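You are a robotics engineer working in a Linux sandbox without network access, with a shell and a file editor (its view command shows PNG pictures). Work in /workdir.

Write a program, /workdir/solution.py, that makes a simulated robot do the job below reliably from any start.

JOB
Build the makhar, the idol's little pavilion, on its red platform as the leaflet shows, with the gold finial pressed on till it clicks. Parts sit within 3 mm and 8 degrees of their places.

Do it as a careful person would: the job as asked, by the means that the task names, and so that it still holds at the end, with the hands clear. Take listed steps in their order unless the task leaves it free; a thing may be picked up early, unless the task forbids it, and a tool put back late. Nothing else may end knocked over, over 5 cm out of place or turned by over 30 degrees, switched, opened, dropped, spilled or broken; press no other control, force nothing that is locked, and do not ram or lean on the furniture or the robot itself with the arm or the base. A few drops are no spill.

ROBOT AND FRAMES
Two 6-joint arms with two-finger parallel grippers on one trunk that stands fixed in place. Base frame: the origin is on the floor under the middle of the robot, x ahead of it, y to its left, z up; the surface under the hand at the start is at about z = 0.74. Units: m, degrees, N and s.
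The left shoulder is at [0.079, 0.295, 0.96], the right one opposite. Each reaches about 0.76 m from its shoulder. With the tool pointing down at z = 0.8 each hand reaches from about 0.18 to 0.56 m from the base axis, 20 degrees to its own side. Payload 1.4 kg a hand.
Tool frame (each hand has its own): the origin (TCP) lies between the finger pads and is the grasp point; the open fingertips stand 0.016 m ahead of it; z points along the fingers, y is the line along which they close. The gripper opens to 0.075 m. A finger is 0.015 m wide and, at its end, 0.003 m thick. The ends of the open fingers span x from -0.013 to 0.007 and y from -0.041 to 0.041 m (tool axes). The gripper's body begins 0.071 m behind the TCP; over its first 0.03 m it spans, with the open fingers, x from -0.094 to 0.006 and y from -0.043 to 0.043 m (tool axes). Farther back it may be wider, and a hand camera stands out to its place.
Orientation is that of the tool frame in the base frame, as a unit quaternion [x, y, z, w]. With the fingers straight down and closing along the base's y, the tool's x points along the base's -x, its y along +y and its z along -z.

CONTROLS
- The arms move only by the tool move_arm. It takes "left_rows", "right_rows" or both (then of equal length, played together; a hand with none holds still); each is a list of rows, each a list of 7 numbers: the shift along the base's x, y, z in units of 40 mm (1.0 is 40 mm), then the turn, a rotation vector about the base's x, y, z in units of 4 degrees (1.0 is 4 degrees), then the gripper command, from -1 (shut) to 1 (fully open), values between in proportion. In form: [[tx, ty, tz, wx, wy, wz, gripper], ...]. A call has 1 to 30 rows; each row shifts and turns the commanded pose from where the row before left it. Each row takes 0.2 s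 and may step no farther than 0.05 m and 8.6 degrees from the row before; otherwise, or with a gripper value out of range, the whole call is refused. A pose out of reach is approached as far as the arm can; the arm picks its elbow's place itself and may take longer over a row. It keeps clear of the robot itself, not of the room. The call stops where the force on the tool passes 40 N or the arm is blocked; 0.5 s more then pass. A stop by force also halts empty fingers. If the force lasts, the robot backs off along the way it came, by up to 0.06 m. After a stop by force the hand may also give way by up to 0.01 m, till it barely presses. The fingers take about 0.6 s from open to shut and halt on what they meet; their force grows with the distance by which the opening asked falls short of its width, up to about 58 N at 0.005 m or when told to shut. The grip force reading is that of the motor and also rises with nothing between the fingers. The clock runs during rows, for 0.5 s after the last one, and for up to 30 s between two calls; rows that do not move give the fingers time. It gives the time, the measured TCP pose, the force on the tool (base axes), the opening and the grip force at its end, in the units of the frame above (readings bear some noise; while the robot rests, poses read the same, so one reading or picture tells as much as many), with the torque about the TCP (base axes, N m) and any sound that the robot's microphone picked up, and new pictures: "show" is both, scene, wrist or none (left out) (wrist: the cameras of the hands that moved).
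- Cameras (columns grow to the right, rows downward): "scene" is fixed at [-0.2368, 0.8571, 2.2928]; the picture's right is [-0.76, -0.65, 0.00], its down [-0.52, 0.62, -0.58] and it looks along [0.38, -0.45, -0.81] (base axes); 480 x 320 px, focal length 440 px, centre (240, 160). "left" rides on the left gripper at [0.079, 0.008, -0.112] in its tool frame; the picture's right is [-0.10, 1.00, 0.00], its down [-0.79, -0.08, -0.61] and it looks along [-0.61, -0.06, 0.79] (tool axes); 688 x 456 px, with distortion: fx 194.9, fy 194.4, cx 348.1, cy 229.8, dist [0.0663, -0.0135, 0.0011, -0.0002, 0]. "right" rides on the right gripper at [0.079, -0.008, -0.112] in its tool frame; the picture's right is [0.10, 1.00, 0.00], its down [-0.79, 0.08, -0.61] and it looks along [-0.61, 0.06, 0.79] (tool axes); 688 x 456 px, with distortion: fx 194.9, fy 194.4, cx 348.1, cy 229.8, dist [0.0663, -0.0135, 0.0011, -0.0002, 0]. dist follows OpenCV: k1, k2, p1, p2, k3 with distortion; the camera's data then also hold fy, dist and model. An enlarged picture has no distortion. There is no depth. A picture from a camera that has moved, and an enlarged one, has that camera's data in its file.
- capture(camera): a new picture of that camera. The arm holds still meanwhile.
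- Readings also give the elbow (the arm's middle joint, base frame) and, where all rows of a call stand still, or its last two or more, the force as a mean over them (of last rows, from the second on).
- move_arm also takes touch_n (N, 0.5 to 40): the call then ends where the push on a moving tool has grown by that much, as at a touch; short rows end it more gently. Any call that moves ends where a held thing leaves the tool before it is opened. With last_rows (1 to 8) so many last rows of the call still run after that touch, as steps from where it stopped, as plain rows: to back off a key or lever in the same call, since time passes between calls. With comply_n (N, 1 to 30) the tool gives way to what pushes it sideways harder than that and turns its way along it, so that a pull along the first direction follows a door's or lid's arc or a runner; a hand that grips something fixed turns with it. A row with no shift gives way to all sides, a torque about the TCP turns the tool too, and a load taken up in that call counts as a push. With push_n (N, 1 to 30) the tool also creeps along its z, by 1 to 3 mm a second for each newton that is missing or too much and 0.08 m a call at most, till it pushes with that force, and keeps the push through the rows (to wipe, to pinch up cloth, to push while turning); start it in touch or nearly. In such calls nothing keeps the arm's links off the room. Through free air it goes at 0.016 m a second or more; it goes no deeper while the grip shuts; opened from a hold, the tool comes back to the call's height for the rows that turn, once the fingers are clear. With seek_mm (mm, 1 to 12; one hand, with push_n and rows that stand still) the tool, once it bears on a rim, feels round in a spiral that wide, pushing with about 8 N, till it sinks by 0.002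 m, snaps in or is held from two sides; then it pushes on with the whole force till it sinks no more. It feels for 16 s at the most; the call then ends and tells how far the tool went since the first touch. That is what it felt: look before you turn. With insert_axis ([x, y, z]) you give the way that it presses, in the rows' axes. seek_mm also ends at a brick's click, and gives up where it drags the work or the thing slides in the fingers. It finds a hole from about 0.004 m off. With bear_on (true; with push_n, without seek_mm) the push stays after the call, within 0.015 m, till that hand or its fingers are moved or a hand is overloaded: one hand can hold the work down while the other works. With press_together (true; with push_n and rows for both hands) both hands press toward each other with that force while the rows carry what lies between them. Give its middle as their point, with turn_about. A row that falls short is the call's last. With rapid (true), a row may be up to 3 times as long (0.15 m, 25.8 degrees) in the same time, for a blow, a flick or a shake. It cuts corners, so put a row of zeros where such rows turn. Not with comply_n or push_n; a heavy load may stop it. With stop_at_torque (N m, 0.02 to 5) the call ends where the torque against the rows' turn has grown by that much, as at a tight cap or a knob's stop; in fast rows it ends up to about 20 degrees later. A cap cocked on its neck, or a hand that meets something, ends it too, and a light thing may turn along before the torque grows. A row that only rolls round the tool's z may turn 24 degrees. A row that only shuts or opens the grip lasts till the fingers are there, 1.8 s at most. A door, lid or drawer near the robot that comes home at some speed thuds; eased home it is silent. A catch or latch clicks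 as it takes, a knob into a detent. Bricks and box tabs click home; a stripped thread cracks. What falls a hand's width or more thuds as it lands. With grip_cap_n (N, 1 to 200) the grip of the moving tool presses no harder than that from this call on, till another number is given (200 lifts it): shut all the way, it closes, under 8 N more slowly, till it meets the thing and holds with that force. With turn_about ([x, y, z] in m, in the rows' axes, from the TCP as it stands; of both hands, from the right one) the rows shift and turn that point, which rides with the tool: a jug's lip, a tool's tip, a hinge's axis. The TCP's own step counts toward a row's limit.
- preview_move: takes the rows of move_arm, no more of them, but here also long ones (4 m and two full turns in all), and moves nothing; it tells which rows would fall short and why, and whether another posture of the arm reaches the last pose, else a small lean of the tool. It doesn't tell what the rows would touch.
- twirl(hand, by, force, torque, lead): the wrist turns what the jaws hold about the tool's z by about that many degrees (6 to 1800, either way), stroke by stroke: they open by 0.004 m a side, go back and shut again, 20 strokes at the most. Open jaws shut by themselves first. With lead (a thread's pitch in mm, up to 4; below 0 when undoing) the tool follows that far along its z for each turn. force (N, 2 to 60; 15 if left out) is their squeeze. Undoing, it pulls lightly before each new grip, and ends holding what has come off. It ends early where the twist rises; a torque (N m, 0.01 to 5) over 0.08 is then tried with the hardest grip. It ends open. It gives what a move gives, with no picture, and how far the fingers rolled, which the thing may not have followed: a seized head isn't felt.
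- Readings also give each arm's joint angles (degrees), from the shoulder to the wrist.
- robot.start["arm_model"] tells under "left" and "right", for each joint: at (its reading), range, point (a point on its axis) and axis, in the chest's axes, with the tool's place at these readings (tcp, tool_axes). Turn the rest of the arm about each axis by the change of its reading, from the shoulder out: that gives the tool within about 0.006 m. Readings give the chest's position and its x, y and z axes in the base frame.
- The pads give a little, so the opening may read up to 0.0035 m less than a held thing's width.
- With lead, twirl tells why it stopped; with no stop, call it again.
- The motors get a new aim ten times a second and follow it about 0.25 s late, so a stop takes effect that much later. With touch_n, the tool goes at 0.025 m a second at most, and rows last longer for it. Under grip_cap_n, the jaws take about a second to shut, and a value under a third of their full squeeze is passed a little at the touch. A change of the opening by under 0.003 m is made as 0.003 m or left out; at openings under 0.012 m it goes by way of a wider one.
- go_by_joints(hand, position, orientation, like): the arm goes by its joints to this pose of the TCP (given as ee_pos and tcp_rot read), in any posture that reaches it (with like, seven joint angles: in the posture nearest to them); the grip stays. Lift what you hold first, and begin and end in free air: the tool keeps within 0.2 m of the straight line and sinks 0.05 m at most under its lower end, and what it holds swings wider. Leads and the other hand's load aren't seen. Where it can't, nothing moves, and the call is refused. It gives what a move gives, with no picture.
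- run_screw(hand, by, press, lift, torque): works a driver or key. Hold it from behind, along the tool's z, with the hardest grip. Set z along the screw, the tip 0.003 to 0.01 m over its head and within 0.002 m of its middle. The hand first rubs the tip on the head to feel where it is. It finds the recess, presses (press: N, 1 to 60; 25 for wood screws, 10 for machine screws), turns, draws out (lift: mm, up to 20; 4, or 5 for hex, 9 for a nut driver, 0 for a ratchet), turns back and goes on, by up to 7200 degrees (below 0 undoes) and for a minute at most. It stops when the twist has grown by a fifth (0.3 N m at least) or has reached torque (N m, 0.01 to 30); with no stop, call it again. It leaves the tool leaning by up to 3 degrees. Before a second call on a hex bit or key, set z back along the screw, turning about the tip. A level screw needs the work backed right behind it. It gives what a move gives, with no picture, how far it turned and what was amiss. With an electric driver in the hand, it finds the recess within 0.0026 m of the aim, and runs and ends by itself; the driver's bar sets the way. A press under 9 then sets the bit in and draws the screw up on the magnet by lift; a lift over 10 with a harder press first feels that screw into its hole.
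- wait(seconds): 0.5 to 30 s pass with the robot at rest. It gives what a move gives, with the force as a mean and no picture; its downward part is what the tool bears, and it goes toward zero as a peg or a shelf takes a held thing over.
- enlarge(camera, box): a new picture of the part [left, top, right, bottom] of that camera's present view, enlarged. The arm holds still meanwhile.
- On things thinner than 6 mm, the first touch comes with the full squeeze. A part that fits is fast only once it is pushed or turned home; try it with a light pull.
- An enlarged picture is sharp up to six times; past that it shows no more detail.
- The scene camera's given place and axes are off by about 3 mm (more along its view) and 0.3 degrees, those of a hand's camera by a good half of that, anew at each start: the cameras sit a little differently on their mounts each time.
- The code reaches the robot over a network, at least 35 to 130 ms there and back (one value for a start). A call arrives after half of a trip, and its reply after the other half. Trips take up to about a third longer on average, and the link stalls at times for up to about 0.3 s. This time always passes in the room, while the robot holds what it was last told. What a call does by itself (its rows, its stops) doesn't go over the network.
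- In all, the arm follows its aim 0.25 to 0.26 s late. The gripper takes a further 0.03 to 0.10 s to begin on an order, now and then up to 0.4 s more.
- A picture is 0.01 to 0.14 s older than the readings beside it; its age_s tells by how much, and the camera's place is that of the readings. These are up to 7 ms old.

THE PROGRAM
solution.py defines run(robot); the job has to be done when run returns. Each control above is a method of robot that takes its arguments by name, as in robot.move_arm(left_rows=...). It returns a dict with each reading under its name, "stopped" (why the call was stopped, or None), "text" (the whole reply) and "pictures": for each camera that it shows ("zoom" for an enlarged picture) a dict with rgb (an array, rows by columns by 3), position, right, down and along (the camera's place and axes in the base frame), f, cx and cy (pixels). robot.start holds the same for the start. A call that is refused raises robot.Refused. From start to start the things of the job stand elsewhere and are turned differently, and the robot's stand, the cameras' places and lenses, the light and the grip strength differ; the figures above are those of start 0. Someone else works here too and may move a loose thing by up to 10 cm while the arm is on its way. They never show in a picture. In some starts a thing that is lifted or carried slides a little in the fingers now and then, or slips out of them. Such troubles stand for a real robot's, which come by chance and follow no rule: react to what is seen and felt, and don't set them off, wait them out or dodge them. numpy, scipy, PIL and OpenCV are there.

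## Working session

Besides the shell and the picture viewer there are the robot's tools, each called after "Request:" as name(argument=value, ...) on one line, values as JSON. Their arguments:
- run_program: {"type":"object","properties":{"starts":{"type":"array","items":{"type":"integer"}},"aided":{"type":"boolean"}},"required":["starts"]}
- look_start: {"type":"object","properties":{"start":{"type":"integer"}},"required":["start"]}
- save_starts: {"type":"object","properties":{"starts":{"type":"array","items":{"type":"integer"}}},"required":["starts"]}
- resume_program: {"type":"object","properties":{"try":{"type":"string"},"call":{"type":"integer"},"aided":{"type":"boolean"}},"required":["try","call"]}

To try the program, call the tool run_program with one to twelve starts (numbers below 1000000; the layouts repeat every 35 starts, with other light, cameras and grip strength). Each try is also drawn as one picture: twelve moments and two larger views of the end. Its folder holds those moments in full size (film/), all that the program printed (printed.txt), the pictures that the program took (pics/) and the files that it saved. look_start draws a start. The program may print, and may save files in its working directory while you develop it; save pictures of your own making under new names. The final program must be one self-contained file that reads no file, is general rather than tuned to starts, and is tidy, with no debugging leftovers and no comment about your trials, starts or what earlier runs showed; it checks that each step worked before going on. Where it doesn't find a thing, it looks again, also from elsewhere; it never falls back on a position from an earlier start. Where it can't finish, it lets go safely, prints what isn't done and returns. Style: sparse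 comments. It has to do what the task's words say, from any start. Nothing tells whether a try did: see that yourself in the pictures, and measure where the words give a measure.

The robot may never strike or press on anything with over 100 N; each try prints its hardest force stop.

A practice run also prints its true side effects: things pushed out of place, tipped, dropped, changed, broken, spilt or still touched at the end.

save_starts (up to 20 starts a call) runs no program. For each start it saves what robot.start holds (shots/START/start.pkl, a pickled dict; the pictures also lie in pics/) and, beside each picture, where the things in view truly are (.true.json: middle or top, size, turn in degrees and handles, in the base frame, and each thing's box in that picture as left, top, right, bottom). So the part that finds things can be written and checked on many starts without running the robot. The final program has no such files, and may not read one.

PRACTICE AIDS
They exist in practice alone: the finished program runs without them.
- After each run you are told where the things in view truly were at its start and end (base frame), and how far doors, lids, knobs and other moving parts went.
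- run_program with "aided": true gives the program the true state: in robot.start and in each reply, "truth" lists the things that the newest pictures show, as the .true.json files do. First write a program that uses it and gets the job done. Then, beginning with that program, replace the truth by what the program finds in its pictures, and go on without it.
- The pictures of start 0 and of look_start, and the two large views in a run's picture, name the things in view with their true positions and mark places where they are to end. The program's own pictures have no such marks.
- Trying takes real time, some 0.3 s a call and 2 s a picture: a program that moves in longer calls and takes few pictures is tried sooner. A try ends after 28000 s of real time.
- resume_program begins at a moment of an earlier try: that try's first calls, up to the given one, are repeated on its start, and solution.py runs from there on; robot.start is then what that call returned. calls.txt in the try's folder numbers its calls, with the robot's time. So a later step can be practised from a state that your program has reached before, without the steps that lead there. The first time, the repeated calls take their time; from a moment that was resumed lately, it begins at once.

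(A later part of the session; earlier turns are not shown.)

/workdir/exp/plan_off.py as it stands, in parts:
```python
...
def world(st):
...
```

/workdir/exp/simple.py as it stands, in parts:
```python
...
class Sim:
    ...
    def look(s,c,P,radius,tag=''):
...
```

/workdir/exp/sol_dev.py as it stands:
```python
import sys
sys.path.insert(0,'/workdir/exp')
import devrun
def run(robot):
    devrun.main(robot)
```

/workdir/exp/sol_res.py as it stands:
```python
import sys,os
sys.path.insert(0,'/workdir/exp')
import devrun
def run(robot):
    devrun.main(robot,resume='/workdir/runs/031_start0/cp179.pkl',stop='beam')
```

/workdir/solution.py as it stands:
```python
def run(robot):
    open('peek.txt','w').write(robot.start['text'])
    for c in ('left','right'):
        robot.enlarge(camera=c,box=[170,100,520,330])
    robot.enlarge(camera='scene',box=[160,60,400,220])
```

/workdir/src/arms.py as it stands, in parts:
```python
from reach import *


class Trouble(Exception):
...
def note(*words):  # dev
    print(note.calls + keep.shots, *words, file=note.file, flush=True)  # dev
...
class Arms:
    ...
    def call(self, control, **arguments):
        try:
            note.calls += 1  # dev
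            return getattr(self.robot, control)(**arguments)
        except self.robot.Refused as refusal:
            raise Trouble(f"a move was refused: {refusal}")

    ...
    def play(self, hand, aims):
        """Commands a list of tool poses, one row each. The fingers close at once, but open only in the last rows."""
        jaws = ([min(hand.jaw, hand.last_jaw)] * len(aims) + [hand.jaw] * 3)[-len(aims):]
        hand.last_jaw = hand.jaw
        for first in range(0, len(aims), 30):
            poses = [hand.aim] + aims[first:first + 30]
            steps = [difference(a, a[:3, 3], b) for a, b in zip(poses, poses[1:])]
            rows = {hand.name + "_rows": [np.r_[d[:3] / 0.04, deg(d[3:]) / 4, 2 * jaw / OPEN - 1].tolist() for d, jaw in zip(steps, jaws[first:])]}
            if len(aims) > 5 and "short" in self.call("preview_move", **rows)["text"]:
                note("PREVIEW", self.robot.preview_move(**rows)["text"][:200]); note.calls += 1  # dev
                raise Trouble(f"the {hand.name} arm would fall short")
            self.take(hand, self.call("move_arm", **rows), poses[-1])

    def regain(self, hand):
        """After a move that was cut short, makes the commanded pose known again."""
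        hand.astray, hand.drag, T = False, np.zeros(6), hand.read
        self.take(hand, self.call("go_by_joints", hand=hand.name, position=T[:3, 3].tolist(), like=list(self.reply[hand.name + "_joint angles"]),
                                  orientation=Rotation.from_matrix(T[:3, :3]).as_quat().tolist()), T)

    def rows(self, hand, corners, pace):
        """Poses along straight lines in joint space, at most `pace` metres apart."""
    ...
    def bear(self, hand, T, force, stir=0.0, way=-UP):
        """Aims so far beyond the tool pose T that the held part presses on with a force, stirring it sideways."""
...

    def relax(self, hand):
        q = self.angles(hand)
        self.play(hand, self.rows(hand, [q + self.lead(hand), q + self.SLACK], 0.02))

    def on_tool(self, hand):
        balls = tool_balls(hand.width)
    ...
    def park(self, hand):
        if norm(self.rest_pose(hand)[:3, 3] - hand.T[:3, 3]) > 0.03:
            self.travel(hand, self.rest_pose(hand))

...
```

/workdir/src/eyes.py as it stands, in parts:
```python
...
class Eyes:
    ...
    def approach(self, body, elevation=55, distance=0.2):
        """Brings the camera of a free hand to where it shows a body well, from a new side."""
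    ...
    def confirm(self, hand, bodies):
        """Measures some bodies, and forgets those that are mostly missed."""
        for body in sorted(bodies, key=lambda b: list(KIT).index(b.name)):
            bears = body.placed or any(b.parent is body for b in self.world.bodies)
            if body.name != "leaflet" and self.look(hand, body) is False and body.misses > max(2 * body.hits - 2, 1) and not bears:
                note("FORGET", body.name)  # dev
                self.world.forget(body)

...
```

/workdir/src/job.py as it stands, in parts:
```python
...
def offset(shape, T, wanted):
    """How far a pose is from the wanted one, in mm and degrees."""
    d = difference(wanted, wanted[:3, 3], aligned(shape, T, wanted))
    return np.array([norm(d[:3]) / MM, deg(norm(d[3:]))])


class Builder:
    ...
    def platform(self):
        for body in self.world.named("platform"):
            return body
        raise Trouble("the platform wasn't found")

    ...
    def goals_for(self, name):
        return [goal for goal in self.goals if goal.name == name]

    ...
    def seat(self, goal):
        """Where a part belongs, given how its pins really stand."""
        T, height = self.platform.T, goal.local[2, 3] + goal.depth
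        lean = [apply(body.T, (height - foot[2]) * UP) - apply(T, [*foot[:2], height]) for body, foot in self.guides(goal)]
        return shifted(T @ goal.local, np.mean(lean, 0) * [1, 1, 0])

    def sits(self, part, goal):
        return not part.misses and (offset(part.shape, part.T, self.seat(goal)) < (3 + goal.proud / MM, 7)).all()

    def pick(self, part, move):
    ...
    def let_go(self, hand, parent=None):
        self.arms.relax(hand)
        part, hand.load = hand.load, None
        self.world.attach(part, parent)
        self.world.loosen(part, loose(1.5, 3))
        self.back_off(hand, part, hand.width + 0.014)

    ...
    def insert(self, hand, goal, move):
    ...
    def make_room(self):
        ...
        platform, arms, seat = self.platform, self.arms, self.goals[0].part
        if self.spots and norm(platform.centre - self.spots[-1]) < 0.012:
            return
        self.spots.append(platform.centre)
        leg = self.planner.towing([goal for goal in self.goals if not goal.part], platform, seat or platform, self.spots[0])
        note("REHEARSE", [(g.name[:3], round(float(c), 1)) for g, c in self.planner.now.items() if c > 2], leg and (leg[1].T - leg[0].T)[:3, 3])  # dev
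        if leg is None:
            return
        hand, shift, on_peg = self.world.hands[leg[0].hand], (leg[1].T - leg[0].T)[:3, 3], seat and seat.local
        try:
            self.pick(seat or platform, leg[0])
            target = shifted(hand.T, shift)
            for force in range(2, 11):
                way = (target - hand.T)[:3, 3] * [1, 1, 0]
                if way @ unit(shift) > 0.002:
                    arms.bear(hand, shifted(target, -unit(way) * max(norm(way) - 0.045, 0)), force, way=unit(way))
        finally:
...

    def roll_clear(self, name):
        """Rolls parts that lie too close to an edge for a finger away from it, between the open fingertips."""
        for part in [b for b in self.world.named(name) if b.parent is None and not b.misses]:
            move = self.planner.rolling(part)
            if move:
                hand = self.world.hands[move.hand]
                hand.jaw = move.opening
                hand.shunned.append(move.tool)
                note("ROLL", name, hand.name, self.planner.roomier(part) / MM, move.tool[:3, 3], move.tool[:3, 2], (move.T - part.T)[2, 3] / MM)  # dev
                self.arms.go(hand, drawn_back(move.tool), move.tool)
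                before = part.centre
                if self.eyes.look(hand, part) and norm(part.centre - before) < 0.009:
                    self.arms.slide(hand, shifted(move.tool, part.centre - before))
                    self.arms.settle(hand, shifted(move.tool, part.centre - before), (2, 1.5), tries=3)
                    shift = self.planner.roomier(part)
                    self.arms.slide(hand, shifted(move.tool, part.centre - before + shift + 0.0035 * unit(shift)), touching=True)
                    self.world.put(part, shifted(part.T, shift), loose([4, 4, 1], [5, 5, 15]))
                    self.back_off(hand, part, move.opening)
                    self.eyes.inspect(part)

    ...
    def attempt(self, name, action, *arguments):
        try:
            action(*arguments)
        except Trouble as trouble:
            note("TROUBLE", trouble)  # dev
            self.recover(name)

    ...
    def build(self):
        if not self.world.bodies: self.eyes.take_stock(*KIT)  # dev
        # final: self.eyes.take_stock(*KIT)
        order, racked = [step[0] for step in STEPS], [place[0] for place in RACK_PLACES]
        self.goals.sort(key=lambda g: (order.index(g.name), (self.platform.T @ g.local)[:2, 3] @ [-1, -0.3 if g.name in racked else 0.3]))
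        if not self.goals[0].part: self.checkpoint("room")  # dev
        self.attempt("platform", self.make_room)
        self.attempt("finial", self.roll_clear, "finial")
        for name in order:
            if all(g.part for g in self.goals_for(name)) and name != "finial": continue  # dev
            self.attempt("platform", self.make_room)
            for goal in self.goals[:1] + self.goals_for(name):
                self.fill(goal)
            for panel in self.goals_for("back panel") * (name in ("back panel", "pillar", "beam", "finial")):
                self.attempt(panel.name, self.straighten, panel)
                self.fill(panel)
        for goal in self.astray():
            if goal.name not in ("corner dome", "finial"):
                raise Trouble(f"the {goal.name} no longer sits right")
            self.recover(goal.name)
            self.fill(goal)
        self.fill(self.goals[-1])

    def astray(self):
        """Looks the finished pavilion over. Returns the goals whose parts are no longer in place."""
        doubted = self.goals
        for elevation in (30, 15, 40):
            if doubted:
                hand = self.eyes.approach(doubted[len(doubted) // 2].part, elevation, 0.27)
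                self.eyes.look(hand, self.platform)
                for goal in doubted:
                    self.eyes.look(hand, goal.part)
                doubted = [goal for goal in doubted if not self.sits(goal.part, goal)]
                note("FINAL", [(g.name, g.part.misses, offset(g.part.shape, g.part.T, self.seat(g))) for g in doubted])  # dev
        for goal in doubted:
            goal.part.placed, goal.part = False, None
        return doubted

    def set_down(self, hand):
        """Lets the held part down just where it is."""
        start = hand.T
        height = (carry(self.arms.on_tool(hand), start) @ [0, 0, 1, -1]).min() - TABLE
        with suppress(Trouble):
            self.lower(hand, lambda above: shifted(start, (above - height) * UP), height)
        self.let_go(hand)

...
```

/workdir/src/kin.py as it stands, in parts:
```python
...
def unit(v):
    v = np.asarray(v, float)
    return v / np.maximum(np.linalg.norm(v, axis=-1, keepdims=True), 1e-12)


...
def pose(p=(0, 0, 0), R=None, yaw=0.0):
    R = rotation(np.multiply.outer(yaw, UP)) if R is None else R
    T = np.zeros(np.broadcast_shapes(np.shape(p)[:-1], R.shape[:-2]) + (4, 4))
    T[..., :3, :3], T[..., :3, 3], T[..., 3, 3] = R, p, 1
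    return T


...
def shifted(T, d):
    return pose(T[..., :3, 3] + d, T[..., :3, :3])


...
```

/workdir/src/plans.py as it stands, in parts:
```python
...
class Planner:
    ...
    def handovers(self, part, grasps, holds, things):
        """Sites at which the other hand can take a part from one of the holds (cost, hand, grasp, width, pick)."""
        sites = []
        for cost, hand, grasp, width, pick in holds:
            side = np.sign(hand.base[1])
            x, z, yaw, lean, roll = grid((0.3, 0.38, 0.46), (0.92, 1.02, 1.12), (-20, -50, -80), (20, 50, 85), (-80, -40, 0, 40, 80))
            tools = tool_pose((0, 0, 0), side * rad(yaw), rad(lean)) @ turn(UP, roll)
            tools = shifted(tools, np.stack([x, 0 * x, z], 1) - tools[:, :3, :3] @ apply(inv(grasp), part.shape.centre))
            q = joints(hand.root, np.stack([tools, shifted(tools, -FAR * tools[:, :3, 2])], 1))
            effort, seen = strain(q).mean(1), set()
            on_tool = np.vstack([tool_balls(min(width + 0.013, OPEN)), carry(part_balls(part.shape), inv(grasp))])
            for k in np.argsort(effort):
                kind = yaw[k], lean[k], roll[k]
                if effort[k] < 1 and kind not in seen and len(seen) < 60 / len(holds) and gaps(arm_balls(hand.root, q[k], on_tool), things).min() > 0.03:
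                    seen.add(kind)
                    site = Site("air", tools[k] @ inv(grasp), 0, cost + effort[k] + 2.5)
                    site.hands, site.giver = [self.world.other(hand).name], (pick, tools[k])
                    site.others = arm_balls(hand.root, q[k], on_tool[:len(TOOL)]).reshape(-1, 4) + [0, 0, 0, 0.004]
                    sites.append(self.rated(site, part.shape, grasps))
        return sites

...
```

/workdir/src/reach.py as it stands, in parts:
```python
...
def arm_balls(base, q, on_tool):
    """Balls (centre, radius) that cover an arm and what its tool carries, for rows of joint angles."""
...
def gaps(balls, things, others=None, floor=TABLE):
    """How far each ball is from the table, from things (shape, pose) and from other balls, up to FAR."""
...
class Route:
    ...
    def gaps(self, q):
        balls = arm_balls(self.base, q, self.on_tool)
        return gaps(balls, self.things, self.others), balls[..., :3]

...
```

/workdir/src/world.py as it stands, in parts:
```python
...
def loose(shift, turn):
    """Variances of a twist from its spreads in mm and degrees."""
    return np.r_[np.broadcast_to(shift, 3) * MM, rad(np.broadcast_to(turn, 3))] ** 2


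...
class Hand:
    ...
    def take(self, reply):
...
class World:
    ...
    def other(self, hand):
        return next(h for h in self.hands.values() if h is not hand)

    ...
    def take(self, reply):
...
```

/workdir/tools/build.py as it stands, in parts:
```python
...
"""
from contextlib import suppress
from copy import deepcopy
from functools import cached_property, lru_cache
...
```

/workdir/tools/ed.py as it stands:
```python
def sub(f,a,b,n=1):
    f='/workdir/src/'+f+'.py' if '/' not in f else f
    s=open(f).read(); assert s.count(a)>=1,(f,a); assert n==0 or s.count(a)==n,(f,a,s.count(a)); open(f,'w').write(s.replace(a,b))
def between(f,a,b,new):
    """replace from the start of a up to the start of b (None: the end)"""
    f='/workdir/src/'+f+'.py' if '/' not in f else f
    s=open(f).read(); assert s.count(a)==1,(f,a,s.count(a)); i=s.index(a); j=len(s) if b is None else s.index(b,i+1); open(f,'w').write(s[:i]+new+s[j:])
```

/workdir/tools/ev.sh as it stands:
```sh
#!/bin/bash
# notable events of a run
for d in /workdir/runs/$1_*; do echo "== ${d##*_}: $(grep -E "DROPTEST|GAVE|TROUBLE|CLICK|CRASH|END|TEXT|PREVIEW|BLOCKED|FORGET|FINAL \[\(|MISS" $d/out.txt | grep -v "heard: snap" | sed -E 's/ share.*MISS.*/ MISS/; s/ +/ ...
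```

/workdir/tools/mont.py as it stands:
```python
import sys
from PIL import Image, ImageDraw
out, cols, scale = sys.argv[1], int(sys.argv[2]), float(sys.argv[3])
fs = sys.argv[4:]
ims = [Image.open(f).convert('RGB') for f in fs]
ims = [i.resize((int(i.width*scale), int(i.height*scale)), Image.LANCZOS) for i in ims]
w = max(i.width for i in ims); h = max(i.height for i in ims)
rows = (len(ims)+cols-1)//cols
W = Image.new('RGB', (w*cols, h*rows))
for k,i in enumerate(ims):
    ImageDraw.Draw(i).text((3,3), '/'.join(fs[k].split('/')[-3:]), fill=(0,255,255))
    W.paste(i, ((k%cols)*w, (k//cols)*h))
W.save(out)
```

Request:
resume_program(try="033_start105", call=179)

```text
start 105: the program ran to its end; ended at 126 s after 3 calls; force stops 0; side effects: makhar seat is still touched; picture: runs/035_start105/film.png
truly, at the start (base frame, m): red platform middle [0.49, 0.071, 0.759], turned -92.0 degrees; yellow seat middle [0.322, 0.242, 0.761], turned -16.0 degrees; green back panel middle [0.483, -0.335, 0.812], turned 0.0 degrees; green railing middle [0.438, -0.125, 0.779], turned -90.0 degrees; green railing middle [0.438, -0.225, 0.779], turned -90.0 degrees; cream pillar middle [0.61, -0.345, 0.859], turned -90.0 degrees; cream pillar middle [0.61, -0.265, 0.859], turned -90.0 degrees; cream pillar middle [0.61, -0.185, 0.859], turned -90.0 degrees; cream pillar middle [0.61, -0.105, 0.859], turned -90.0 degrees; red beam middle [0.334, -0.175, 0.766], turned -90.0 degrees; orange arch middle [0.493, -0.18, 0.783], turned -90.0 degrees; red beam middle [0.388, -0.175, 0.766], turned -90.0 degrees; orange arch middle [0.549, -0.18, 0.783], turned -90.0 degrees; red roof middle [0.543, 0.315, 0.794], turned -90.0 degrees; yellow corner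 dome middle [0.345, 0.467, 0.768], turned 77.0 degrees; yellow corner dome middle [0.47, 0.474, 0.768], turned -78.0 degrees
truly, at the end (base frame, m): red platform middle [0.523, 0.058, 0.759], turned -92.0 degrees; yellow seat middle [0.528, 0.058, 0.778], turned 89.0 degrees; green back panel middle [0.483, -0.335, 0.812], turned 0.0 degrees; green railing middle [0.438, -0.125, 0.779], turned -90.0 degrees; green railing middle [0.438, -0.225, 0.779], turned -90.0 degrees; cream pillar middle [0.61, -0.345, 0.859], turned -90.0 degrees; cream pillar middle [0.61, -0.265, 0.859], turned -90.0 degrees; cream pillar middle [0.61, -0.185, 0.859], turned -90.0 degrees; cream pillar middle [0.61, -0.105, 0.859], turned -90.0 degrees; red beam middle [0.334, -0.175, 0.766], turned -90.0 degrees; orange arch middle [0.493, -0.18, 0.783], turned -90.0 degrees; red beam middle [0.388, -0.175, 0.766], turned -90.0 degrees; orange arch middle [0.549, -0.18, 0.783], turned -90.0 degrees; red roof middle [0.543, 0.315, 0.794], turned -90.0 degrees; yellow corner dome middle [0.345, 0.467, 0.768], turned 77.0 degrees; yellow corner dome middle [0.47, 0.474, 0.768], turned -78.0 degrees
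```

Request:
resume_program(try="033_start105", call=182)

```text
start 105: the program ran to its end; ended at 129 s after 3 calls; force stops 0; side effects: makhar seat is still touched; picture: runs/036_start105/film.png
truly, at the start (base frame, m): red platform middle [0.49, 0.071, 0.759], turned -92.0 degrees; yellow seat middle [0.322, 0.242, 0.761], turned -16.0 degrees; green back panel middle [0.483, -0.335, 0.812], turned 0.0 degrees; green railing middle [0.438, -0.125, 0.779], turned -90.0 degrees; green railing middle [0.438, -0.225, 0.779], turned -90.0 degrees; cream pillar middle [0.61, -0.345, 0.859], turned -90.0 degrees; cream pillar middle [0.61, -0.265, 0.859], turned -90.0 degrees; cream pillar middle [0.61, -0.185, 0.859], turned -90.0 degrees; cream pillar middle [0.61, -0.105, 0.859], turned -90.0 degrees; red beam middle [0.334, -0.175, 0.766], turned -90.0 degrees; orange arch middle [0.493, -0.18, 0.783], turned -90.0 degrees; red beam middle [0.388, -0.175, 0.766], turned -90.0 degrees; orange arch middle [0.549, -0.18, 0.783], turned -90.0 degrees; red roof middle [0.543, 0.315, 0.794], turned -90.0 degrees; yellow corner dome middle [0.345, 0.467, 0.768], turned 77.0 degrees; yellow corner dome middle [0.47, 0.474, 0.768], turned -78.0 degrees
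truly, at the end (base frame, m): red platform middle [0.523, 0.058, 0.759], turned -92.0 degrees; yellow seat middle [0.527, 0.058, 0.777], turned 90.0 degrees; green back panel middle [0.483, -0.335, 0.812], turned 0.0 degrees; green railing middle [0.438, -0.125, 0.779], turned -90.0 degrees; green railing middle [0.438, -0.225, 0.779], turned -90.0 degrees; cream pillar middle [0.61, -0.345, 0.859], turned -90.0 degrees; cream pillar middle [0.61, -0.265, 0.859], turned -90.0 degrees; cream pillar middle [0.61, -0.185, 0.859], turned -90.0 degrees; cream pillar middle [0.61, -0.105, 0.859], turned -90.0 degrees; red beam middle [0.334, -0.175, 0.766], turned -90.0 degrees; orange arch middle [0.493, -0.18, 0.783], turned -90.0 degrees; red beam middle [0.388, -0.175, 0.766], turned -90.0 degrees; orange arch middle [0.549, -0.18, 0.783], turned -90.0 degrees; red roof middle [0.543, 0.315, 0.794], turned -90.0 degrees; yellow corner dome middle [0.345, 0.467, 0.768], turned 77.0 degrees; yellow corner dome middle [0.47, 0.474, 0.768], turned -78.0 degrees
```

```bash
cd /workdir; grep -v "^right\|chest" runs/035_start105/peek.txt; echo; grep -v "^right\|chest" runs/036_start105/peek.txt; ls runs/036_start105/pics; python tools/mont.py /tmp/a.png 2 1 $(ls runs/036_start105/pics/*zoom.png | sed -n '1p;3p')
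```

```text
time_s: 125.9
left_ee_pos: [0.5237, 0.0466, 0.7934]
left_tcp_rot: [0.007, 0.972, 0.006, 0.236]
left_ft_force: [13.0, -4.5, -0.1]
left_torque: [0.05, 0.0, -0.07]
left_width: 0.0513
left_finger_force: 57.9
left_joint angles: [30.9, 53.2, 0.0, 71.3, 31.9, 104.1, 27.1]
left_elbow: [0.258, 0.181, 1.1182]
left hand out of reach, approached as far as the arm can: row 5 (row 5: the arm would meet the other arm; short by 0.008 m and 0.0 degrees)
left joints allow a turn about the tool's z of: [0.0, -90.0]

time_s: 128.7
left_ee_pos: [0.5054, 0.0372, 0.7888]
left_tcp_rot: [0.019, 0.978, -0.001, 0.21]
left_ft_force: [2.2, -1.5, -1.1]
left_torque: [0.04, -0.11, 0.07]
left_width: 0.0751
left_finger_force: 0.0
left_joint angles: [32.2, 53.1, 0.0, 71.9, 33.9, 102.1, 27.7]
left_elbow: [0.256, 0.177, 1.1192]
left hand out of reach, approached as far as the arm can: row 1 (row 1: the arm would meet the other arm; short by 0.02 m and 3.0 degrees)
left joints allow a turn about the tool's z of: [0.0, -90.0]
204_zoom.json
204_zoom.png
205_zoom.json
205_zoom.png
206_zoom.json
206_zoom.png
```

View /tmp/a.png

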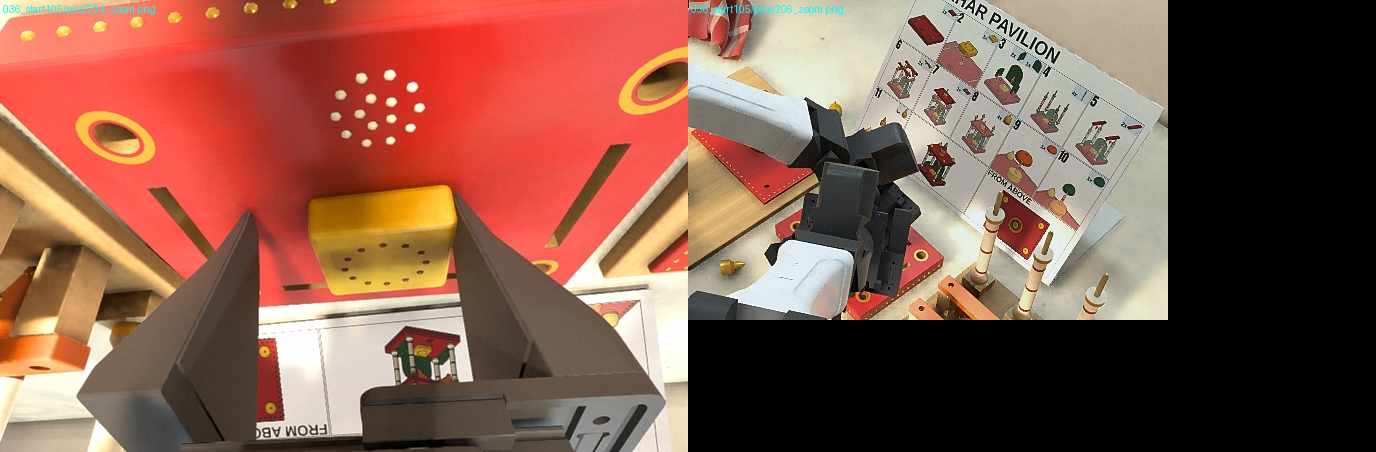

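```bash
cd /workdir; cat > /tmp/e.py <<'E'
import sys; sys.path.insert(0,'/workdir/tools')
from ed import *
between('job','''        hand, shift, on_peg =''','    def roll_clear','''        hand, shift, handle = self.world.hands[leg[0].hand], (leg[1].T - leg[0].T)[:3, 3], seat or platform
        on_platform = inv(platform.T) @ handle.T
        arms.park(self.world.other(hand))
        self.goals[0].part, handle.placed = None, False
        try:
            self.pick(handle, leg[0])
            target = shifted(hand.T, shift)
            for force in range(2, 11):
                way = (target - hand.T)[:3, 3] * [1, 1, 0]
                if way @ unit(shift) > 0.002:
                    arms.bear(hand, shifted(target, -unit(way) * max(norm(way) - 0.045, 0)), force, way=unit(way))
        finally:
            if hand.load:
                self.attempt("platform", self.let_go, hand)
            T = handle.T @ inv(on_platform)
            self.world.put(platform, pose([*T[:2, 3], TABLE], yaw=np.arctan2(T[1, 0], T[0, 0])), loose([5, 5, 0.2], [0.1, 0.1, 4]))
        self.eyes.look(hand, platform)
        self.eyes.confirm(self.eyes.approach(platform), {platform, handle})
        self.spots.append(platform.centre)

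''')
sub('job','''            self.attempt("platform", self.make_room)
            for goal in self.goals[:1] + self.goals_for(name):
''','''            self.attempt("platform", self.make_room)
            for goal in self.goals_for("seat") + self.goals_for(name):
''')
between('job','    def astray(','    def set_down','''    def astray(self):
        """Looks the finished pavilion over till each part was seen. Returns the goals whose parts are no longer in place."""
        unseen = self.goals
        for elevation in (30, 15, 40, 20, 30):
            if unseen:
                hand = self.eyes.approach(unseen[len(unseen) // 2].part, elevation, 0.27)
                self.eyes.look(hand, self.platform)
                seen = [goal for goal in unseen if self.eyes.look(hand, goal.part)]
                unseen = [goal for goal in unseen if goal not in seen or not self.sits(goal.part, goal)]
                note("FINAL", [(g.name, g.part.misses, offset(g.part.shape, g.part.T, self.seat(g))) for g in unseen])  # dev
        lost = [goal for goal in unseen if not self.sits(goal.part, goal)]
        for goal in lost:
            goal.part.placed, goal.part = False, None
        return lost

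''')
sub('job','''if goal.name not in ("corner dome", "finial"):''','''if goal.name not in ("seat", "corner dome", "finial"):''')
sub('arms','''The fingers close at once, but open only in the last rows."""
        jaws = ([min(hand.jaw, hand.last_jaw)] * len(aims) + [hand.jaw] * 3)[-len(aims):]
''','''The fingers close once under way, and open only in the last rows."""
        jaws = ([min(hand.jaw, hand.last_jaw)] * len(aims) + [hand.jaw] * 3)[-len(aims):]
        jaws[:len(aims) // 4] = [hand.last_jaw] * (len(aims) // 4)
''')
sub('arms','''        hand.astray, hand.drag, T = False, np.zeros(6), hand.read
        self.take(hand, self.call("go_by_joints", hand=hand.name, position=T[:3, 3].tolist(), like=list(self.reply[hand.name + "_joint angles"]),
                                  orientation=Rotation.from_matrix(T[:3, :3]).as_quat().tolist()), T)
''','''        T = hand.read
        self.take(hand, self.call("go_by_joints", hand=hand.name, position=T[:3, 3].tolist(), like=list(self.reply[hand.name + "_joint angles"]),
                                  orientation=Rotation.from_matrix(T[:3, :3]).as_quat().tolist()), T)
        hand.astray, hand.drag = False, np.zeros(6)
''')
sub('arms','''    def relax(self, hand):
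''','''    def relax(self, hand):
        if hand.astray:
            with suppress(Trouble):
                self.regain(hand)
''')
sub('arms','from reach import *\n','from reach import *\nfrom contextlib import suppress\n')
sub('eyes','from contextlib import suppress\n','')
sub('plans','''                if effort[k] < 1 and kind not in seen and len(seen) < 60 / len(holds) and gaps(arm_balls(hand.root, q[k], on_tool), things).min() > 0.03:
''','''                wanted = effort[k] < 1 and kind not in seen and len(seen) < 60 / len(holds)
                if wanted and gaps(arm_balls(hand.root, q[k], on_tool), things).min() > 0.03:
''')
E
python /tmp/e.py && python tools/build.py && python tools/lint.py; grep -h "TEXT.*reach" runs/0{22,23,27,29,30,31}_*/out.txt | cut -c1-220 | head; grep -h "FINAL" runs/030_*/out.txt | cut -c1-100 | head -12; tail -42 runs/030_start48/out.txt | sed -E 's/ +/ /g' | cut -c1-70
```

```text
2534 lines
unused globals []
unused methods []
unread attributes []
defined twice []
long [] suspicious []
263 TEXT None ['left hand out of reach, approached as far as the arm can: row 3 (row 3: joint 4, 6 at its end (1 is at the shoulder); short by 0.007 m and 2.0 degrees)']
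265 TEXT None ['left hand out of reach, approached as far as the arm can: row 4 (row 4: joint 6 at its end (1 is at the shoulder); short by 0.008 m and 1.0 degrees)']
1043 FINAL []
1027 FINAL []
1231 FINAL [('arch', 1, array([0.55, 0.37]))]
1235 FINAL []
1023 FINAL []
1094 FINAL []
984 FINAL []
1039 FINAL []
1081 FINAL []
1018 FINAL []
1047 FINAL [('railing', 1, array([0.45, 0.28]))]
1051 FINAL []
1011 BEAR left 9 [ 0.01 1.29 -0.54 0.41 0.28 0.02] [4.3, -2.3, 12.2] w
1012 BEAR left 12 [-0.13 1.65 -1.62 0.32 0.35 -0.07] [5.4, -2.4, 15.1]
1013 BEAR left 15 [-1.17 2.57 -3.05 0.52 0.62 0.1 ] [-6.3, 3.1, 8.7] w
1014 BEAR left 18 [-1.46 2.65 -3.87 0.58 0.64 0.07] [-0.2, 1.0, 15.4] 
1015 TEXT None ['heard: snap']
1015 BEAR left 21 [-1.73 3.55 -5.89 0.68 1.08 -0.01] [-5.6, 2.3, 16.3]
1016 BEAR left 10.5 [-0.15 2.12 -2.65 0.39 0.51 0.2 ] [-6.3, 2.5, 5.3]
1017 BEAR left 2 [ 0.46 1.24 0.41 0.07 0.09 -0.03] [7.1, -3.3, 7.6] w 
1017 CLICK True
1020 STEP left 0 -26.49 34.116 52.731 56.282 -2.215 -0.65 -0.108 0.024
1021 STEP left 0 -26.275 32.157 52.323 58.998 -2.377 -0.627 -0.015 -1.
1022 LOOK left finial share 1.00 n 109 q 0.94 s 0 [-0.03 -0.49 0.4 0.7
1023 LOOK right finial share 1.00 n 102 q 0.98 s 4 [-0.2 -0.38 -1.19 -
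1023 PLACED finial [1.32 0.53] [-1.32 -0.04 0. -0.39 0.37 -0. ] 0
1025 TRAVEL right 2 [ 0.53 -0.13 0.94] [-1.99 1.36 1.19 -0.17 -0.65 0.
1026 LOOK right platform share 0.30 n 156 q 0.75 s 6 [ 1.69 0.74 -1.59
1027 LOOK right back panel share 0.69 n 97 q 0.93 s 0 [-0.06 -0.06 -0.
1027 LEAN -0.1 foot 0.0 0
1028 TRAVEL right 2 [ 0.53 -0.13 0.94] [-0.91 1.25 6.78 -0.12 -1.24 0.
1029 LOOK right platform share 0.32 n 169 q 0.76 s 4 [ 1.31 0.65 -0.52
1030 LOOK right seat share 0.85 n 101 q 0.91 s 4 [-0.46 -0.42 -0.38 -0
1030 LOOK right railing share 0.37 n 42 q 0.89 s 1 [-0.33 0.08 -0.35 0
1031 LOOK right railing share 0.63 n 62 q 0.83 s 6 [ 1.13 1.14 -0.56 -
1032 LOOK right back panel share 0.69 n 98 q 0.92 s 1 [ 0.02 -0.04 0.1
1033 LOOK right pillar share 0.45 n 145 q 0.86 s 4 [-0.12 0.46 0.28 0.
1034 LOOK right pillar share 0.76 n 224 q 0.80 s 2 [-0.63 -0.56 0.21 0
1035 LOOK right pillar share 0.59 n 231 q 0.80 s 6 [-0.63 -0.03 -0.19 
1036 LOOK right pillar share 0.74 n 286 q 0.85 s 2 [-0.23 -0.53 0.41 0
1037 LOOK right beam share 0.80 n 88 q 0.86 s 2 [ 0.19 -0.39 -0.36 -0.
1038 LOOK right arch share 0.20 n 43 q 0.77 s 7 [ 1.6 -0.01 -0.84 0.11
1039 LOOK right roof share 0.44 n 113 q 0.88 s 1 [ 0.03 0.3 0.25 -0.12
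1040 LOOK right corner dome share 0.62 n 99 q 0.86 s 5 [-0.79 0.54 0.1
1040 LOOK right corner dome share 0.27 n 35 q 0.80 s 3 [ 0.62 -0.36 0.
1041 LOOK right corner dome share 1.00 n 140 q 0.87 s 3 [ 0.16 -1.31 0
1041 LOOK right corner dome share 0.95 n 137 q 0.91 s 3 [-0.69 -0.32 0
1042 LOOK right orange dome share 1.00 n 149 q 0.93 s 3 [-0.08 -0.17 -
1042 LOOK right green dome share 0.64 n 71 q 0.74 s 3 [-0.04 -0.23 0.2
1043 LOOK right finial share 0.80 n 82 q 0.92 s 3 [-0.51 -0.52 0.51 0.
1043 FINAL []
1045 TRAVEL left 2 [0.26 0.44 1.03] [0.86 1.91 0.4 0.28 0.32 0.4 ] car
1047 TRAVEL right 2 [ 0.26 -0.44 1.03] [-1.69 -0.23 -0.15 -0.04 -0.05 
1047 END placed 20 real 1638 cpu 62 sim 1041 mem 195
```

```bash
cd /workdir; cat > /tmp/e.py <<'E'
import sys; sys.path.insert(0,'/workdir/tools')
from ed import *
sub('job','''            if hand.load:
                self.attempt("platform", self.let_go, hand)
''','''            if hand.load:
                with suppress(Trouble):
                    self.let_go(hand)
''')
E
python /tmp/e.py && python tools/build.py && python tools/lint.py; sed -i "s/stop='beam'/stop='pillar'/" exp/sol_res.py; cp exp/sol_res.py solution.py
```

```text
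2535 lines
unused globals []
unused methods []
unread attributes []
defined twice []
long [] suspicious []
```

Request:
resume_program(try="031_start0", call=179)

```text
start 0: the program ran to its end; ended at 306 s after 179 calls; force stops 0; side effects: none; picture: runs/037_start0/film.png
truly, at the start (base frame, m): red platform middle [0.49, 0.071, 0.759], turned -92.0 degrees; yellow seat middle [0.322, 0.242, 0.761], turned -16.0 degrees; green back panel middle [0.483, -0.335, 0.812], turned 0.0 degrees; green railing middle [0.438, -0.125, 0.779], turned -90.0 degrees; green railing middle [0.438, -0.225, 0.779], turned -90.0 degrees; cream pillar middle [0.61, -0.345, 0.859], turned -90.0 degrees; cream pillar middle [0.61, -0.265, 0.859], turned -90.0 degrees; cream pillar middle [0.61, -0.185, 0.859], turned -90.0 degrees; cream pillar middle [0.61, -0.105, 0.859], turned -90.0 degrees; red beam middle [0.334, -0.175, 0.766], turned -90.0 degrees; orange arch middle [0.493, -0.18, 0.783], turned -90.0 degrees; red beam middle [0.388, -0.175, 0.766], turned -90.0 degrees; orange arch middle [0.549, -0.18, 0.783], turned -90.0 degrees; red roof middle [0.543, 0.315, 0.794], turned -90.0 degrees; yellow corner dome middle [0.345, 0.467, 0.768], turned 77.0 degrees; yellow corner dome middle [0.47, 0.474, 0.768], turned -78.0 degrees
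truly, at the end (base frame, m): red platform middle [0.493, 0.046, 0.759], turned -93.0 degrees; yellow seat middle [0.497, 0.045, 0.777], turned -93.0 degrees; green back panel middle [0.548, 0.043, 0.816], turned 87.0 degrees; green railing middle [0.497, 0.123, 0.783], turned -3.0 degrees; green railing middle [0.488, -0.033, 0.783], turned 177.0 degrees; cream pillar middle [0.61, -0.345, 0.859], turned -90.0 degrees; cream pillar middle [0.61, -0.265, 0.859], turned -90.0 degrees; cream pillar middle [0.61, -0.185, 0.859], turned -90.0 degrees; cream pillar middle [0.61, -0.105, 0.859], turned -90.0 degrees; red beam middle [0.334, -0.175, 0.766], turned -90.0 degrees; orange arch middle [0.493, -0.18, 0.783], turned -90.0 degrees; red beam middle [0.388, -0.175, 0.766], turned -90.0 degrees; orange arch middle [0.549, -0.18, 0.783], turned -90.0 degrees; red roof middle [0.543, 0.315, 0.794], turned -90.0 degrees; yellow corner dome middle [0.345, 0.467, 0.768], turned 76.0 degrees; yellow corner dome middle [0.47, 0.474, 0.768], turned -78.0 degrees
```

```bash
cd /workdir; tools/ev.sh 037; cp exp/sol_dev.py solution.py
```

```text
== start0: 358 END placed 4 cpu 12|
```

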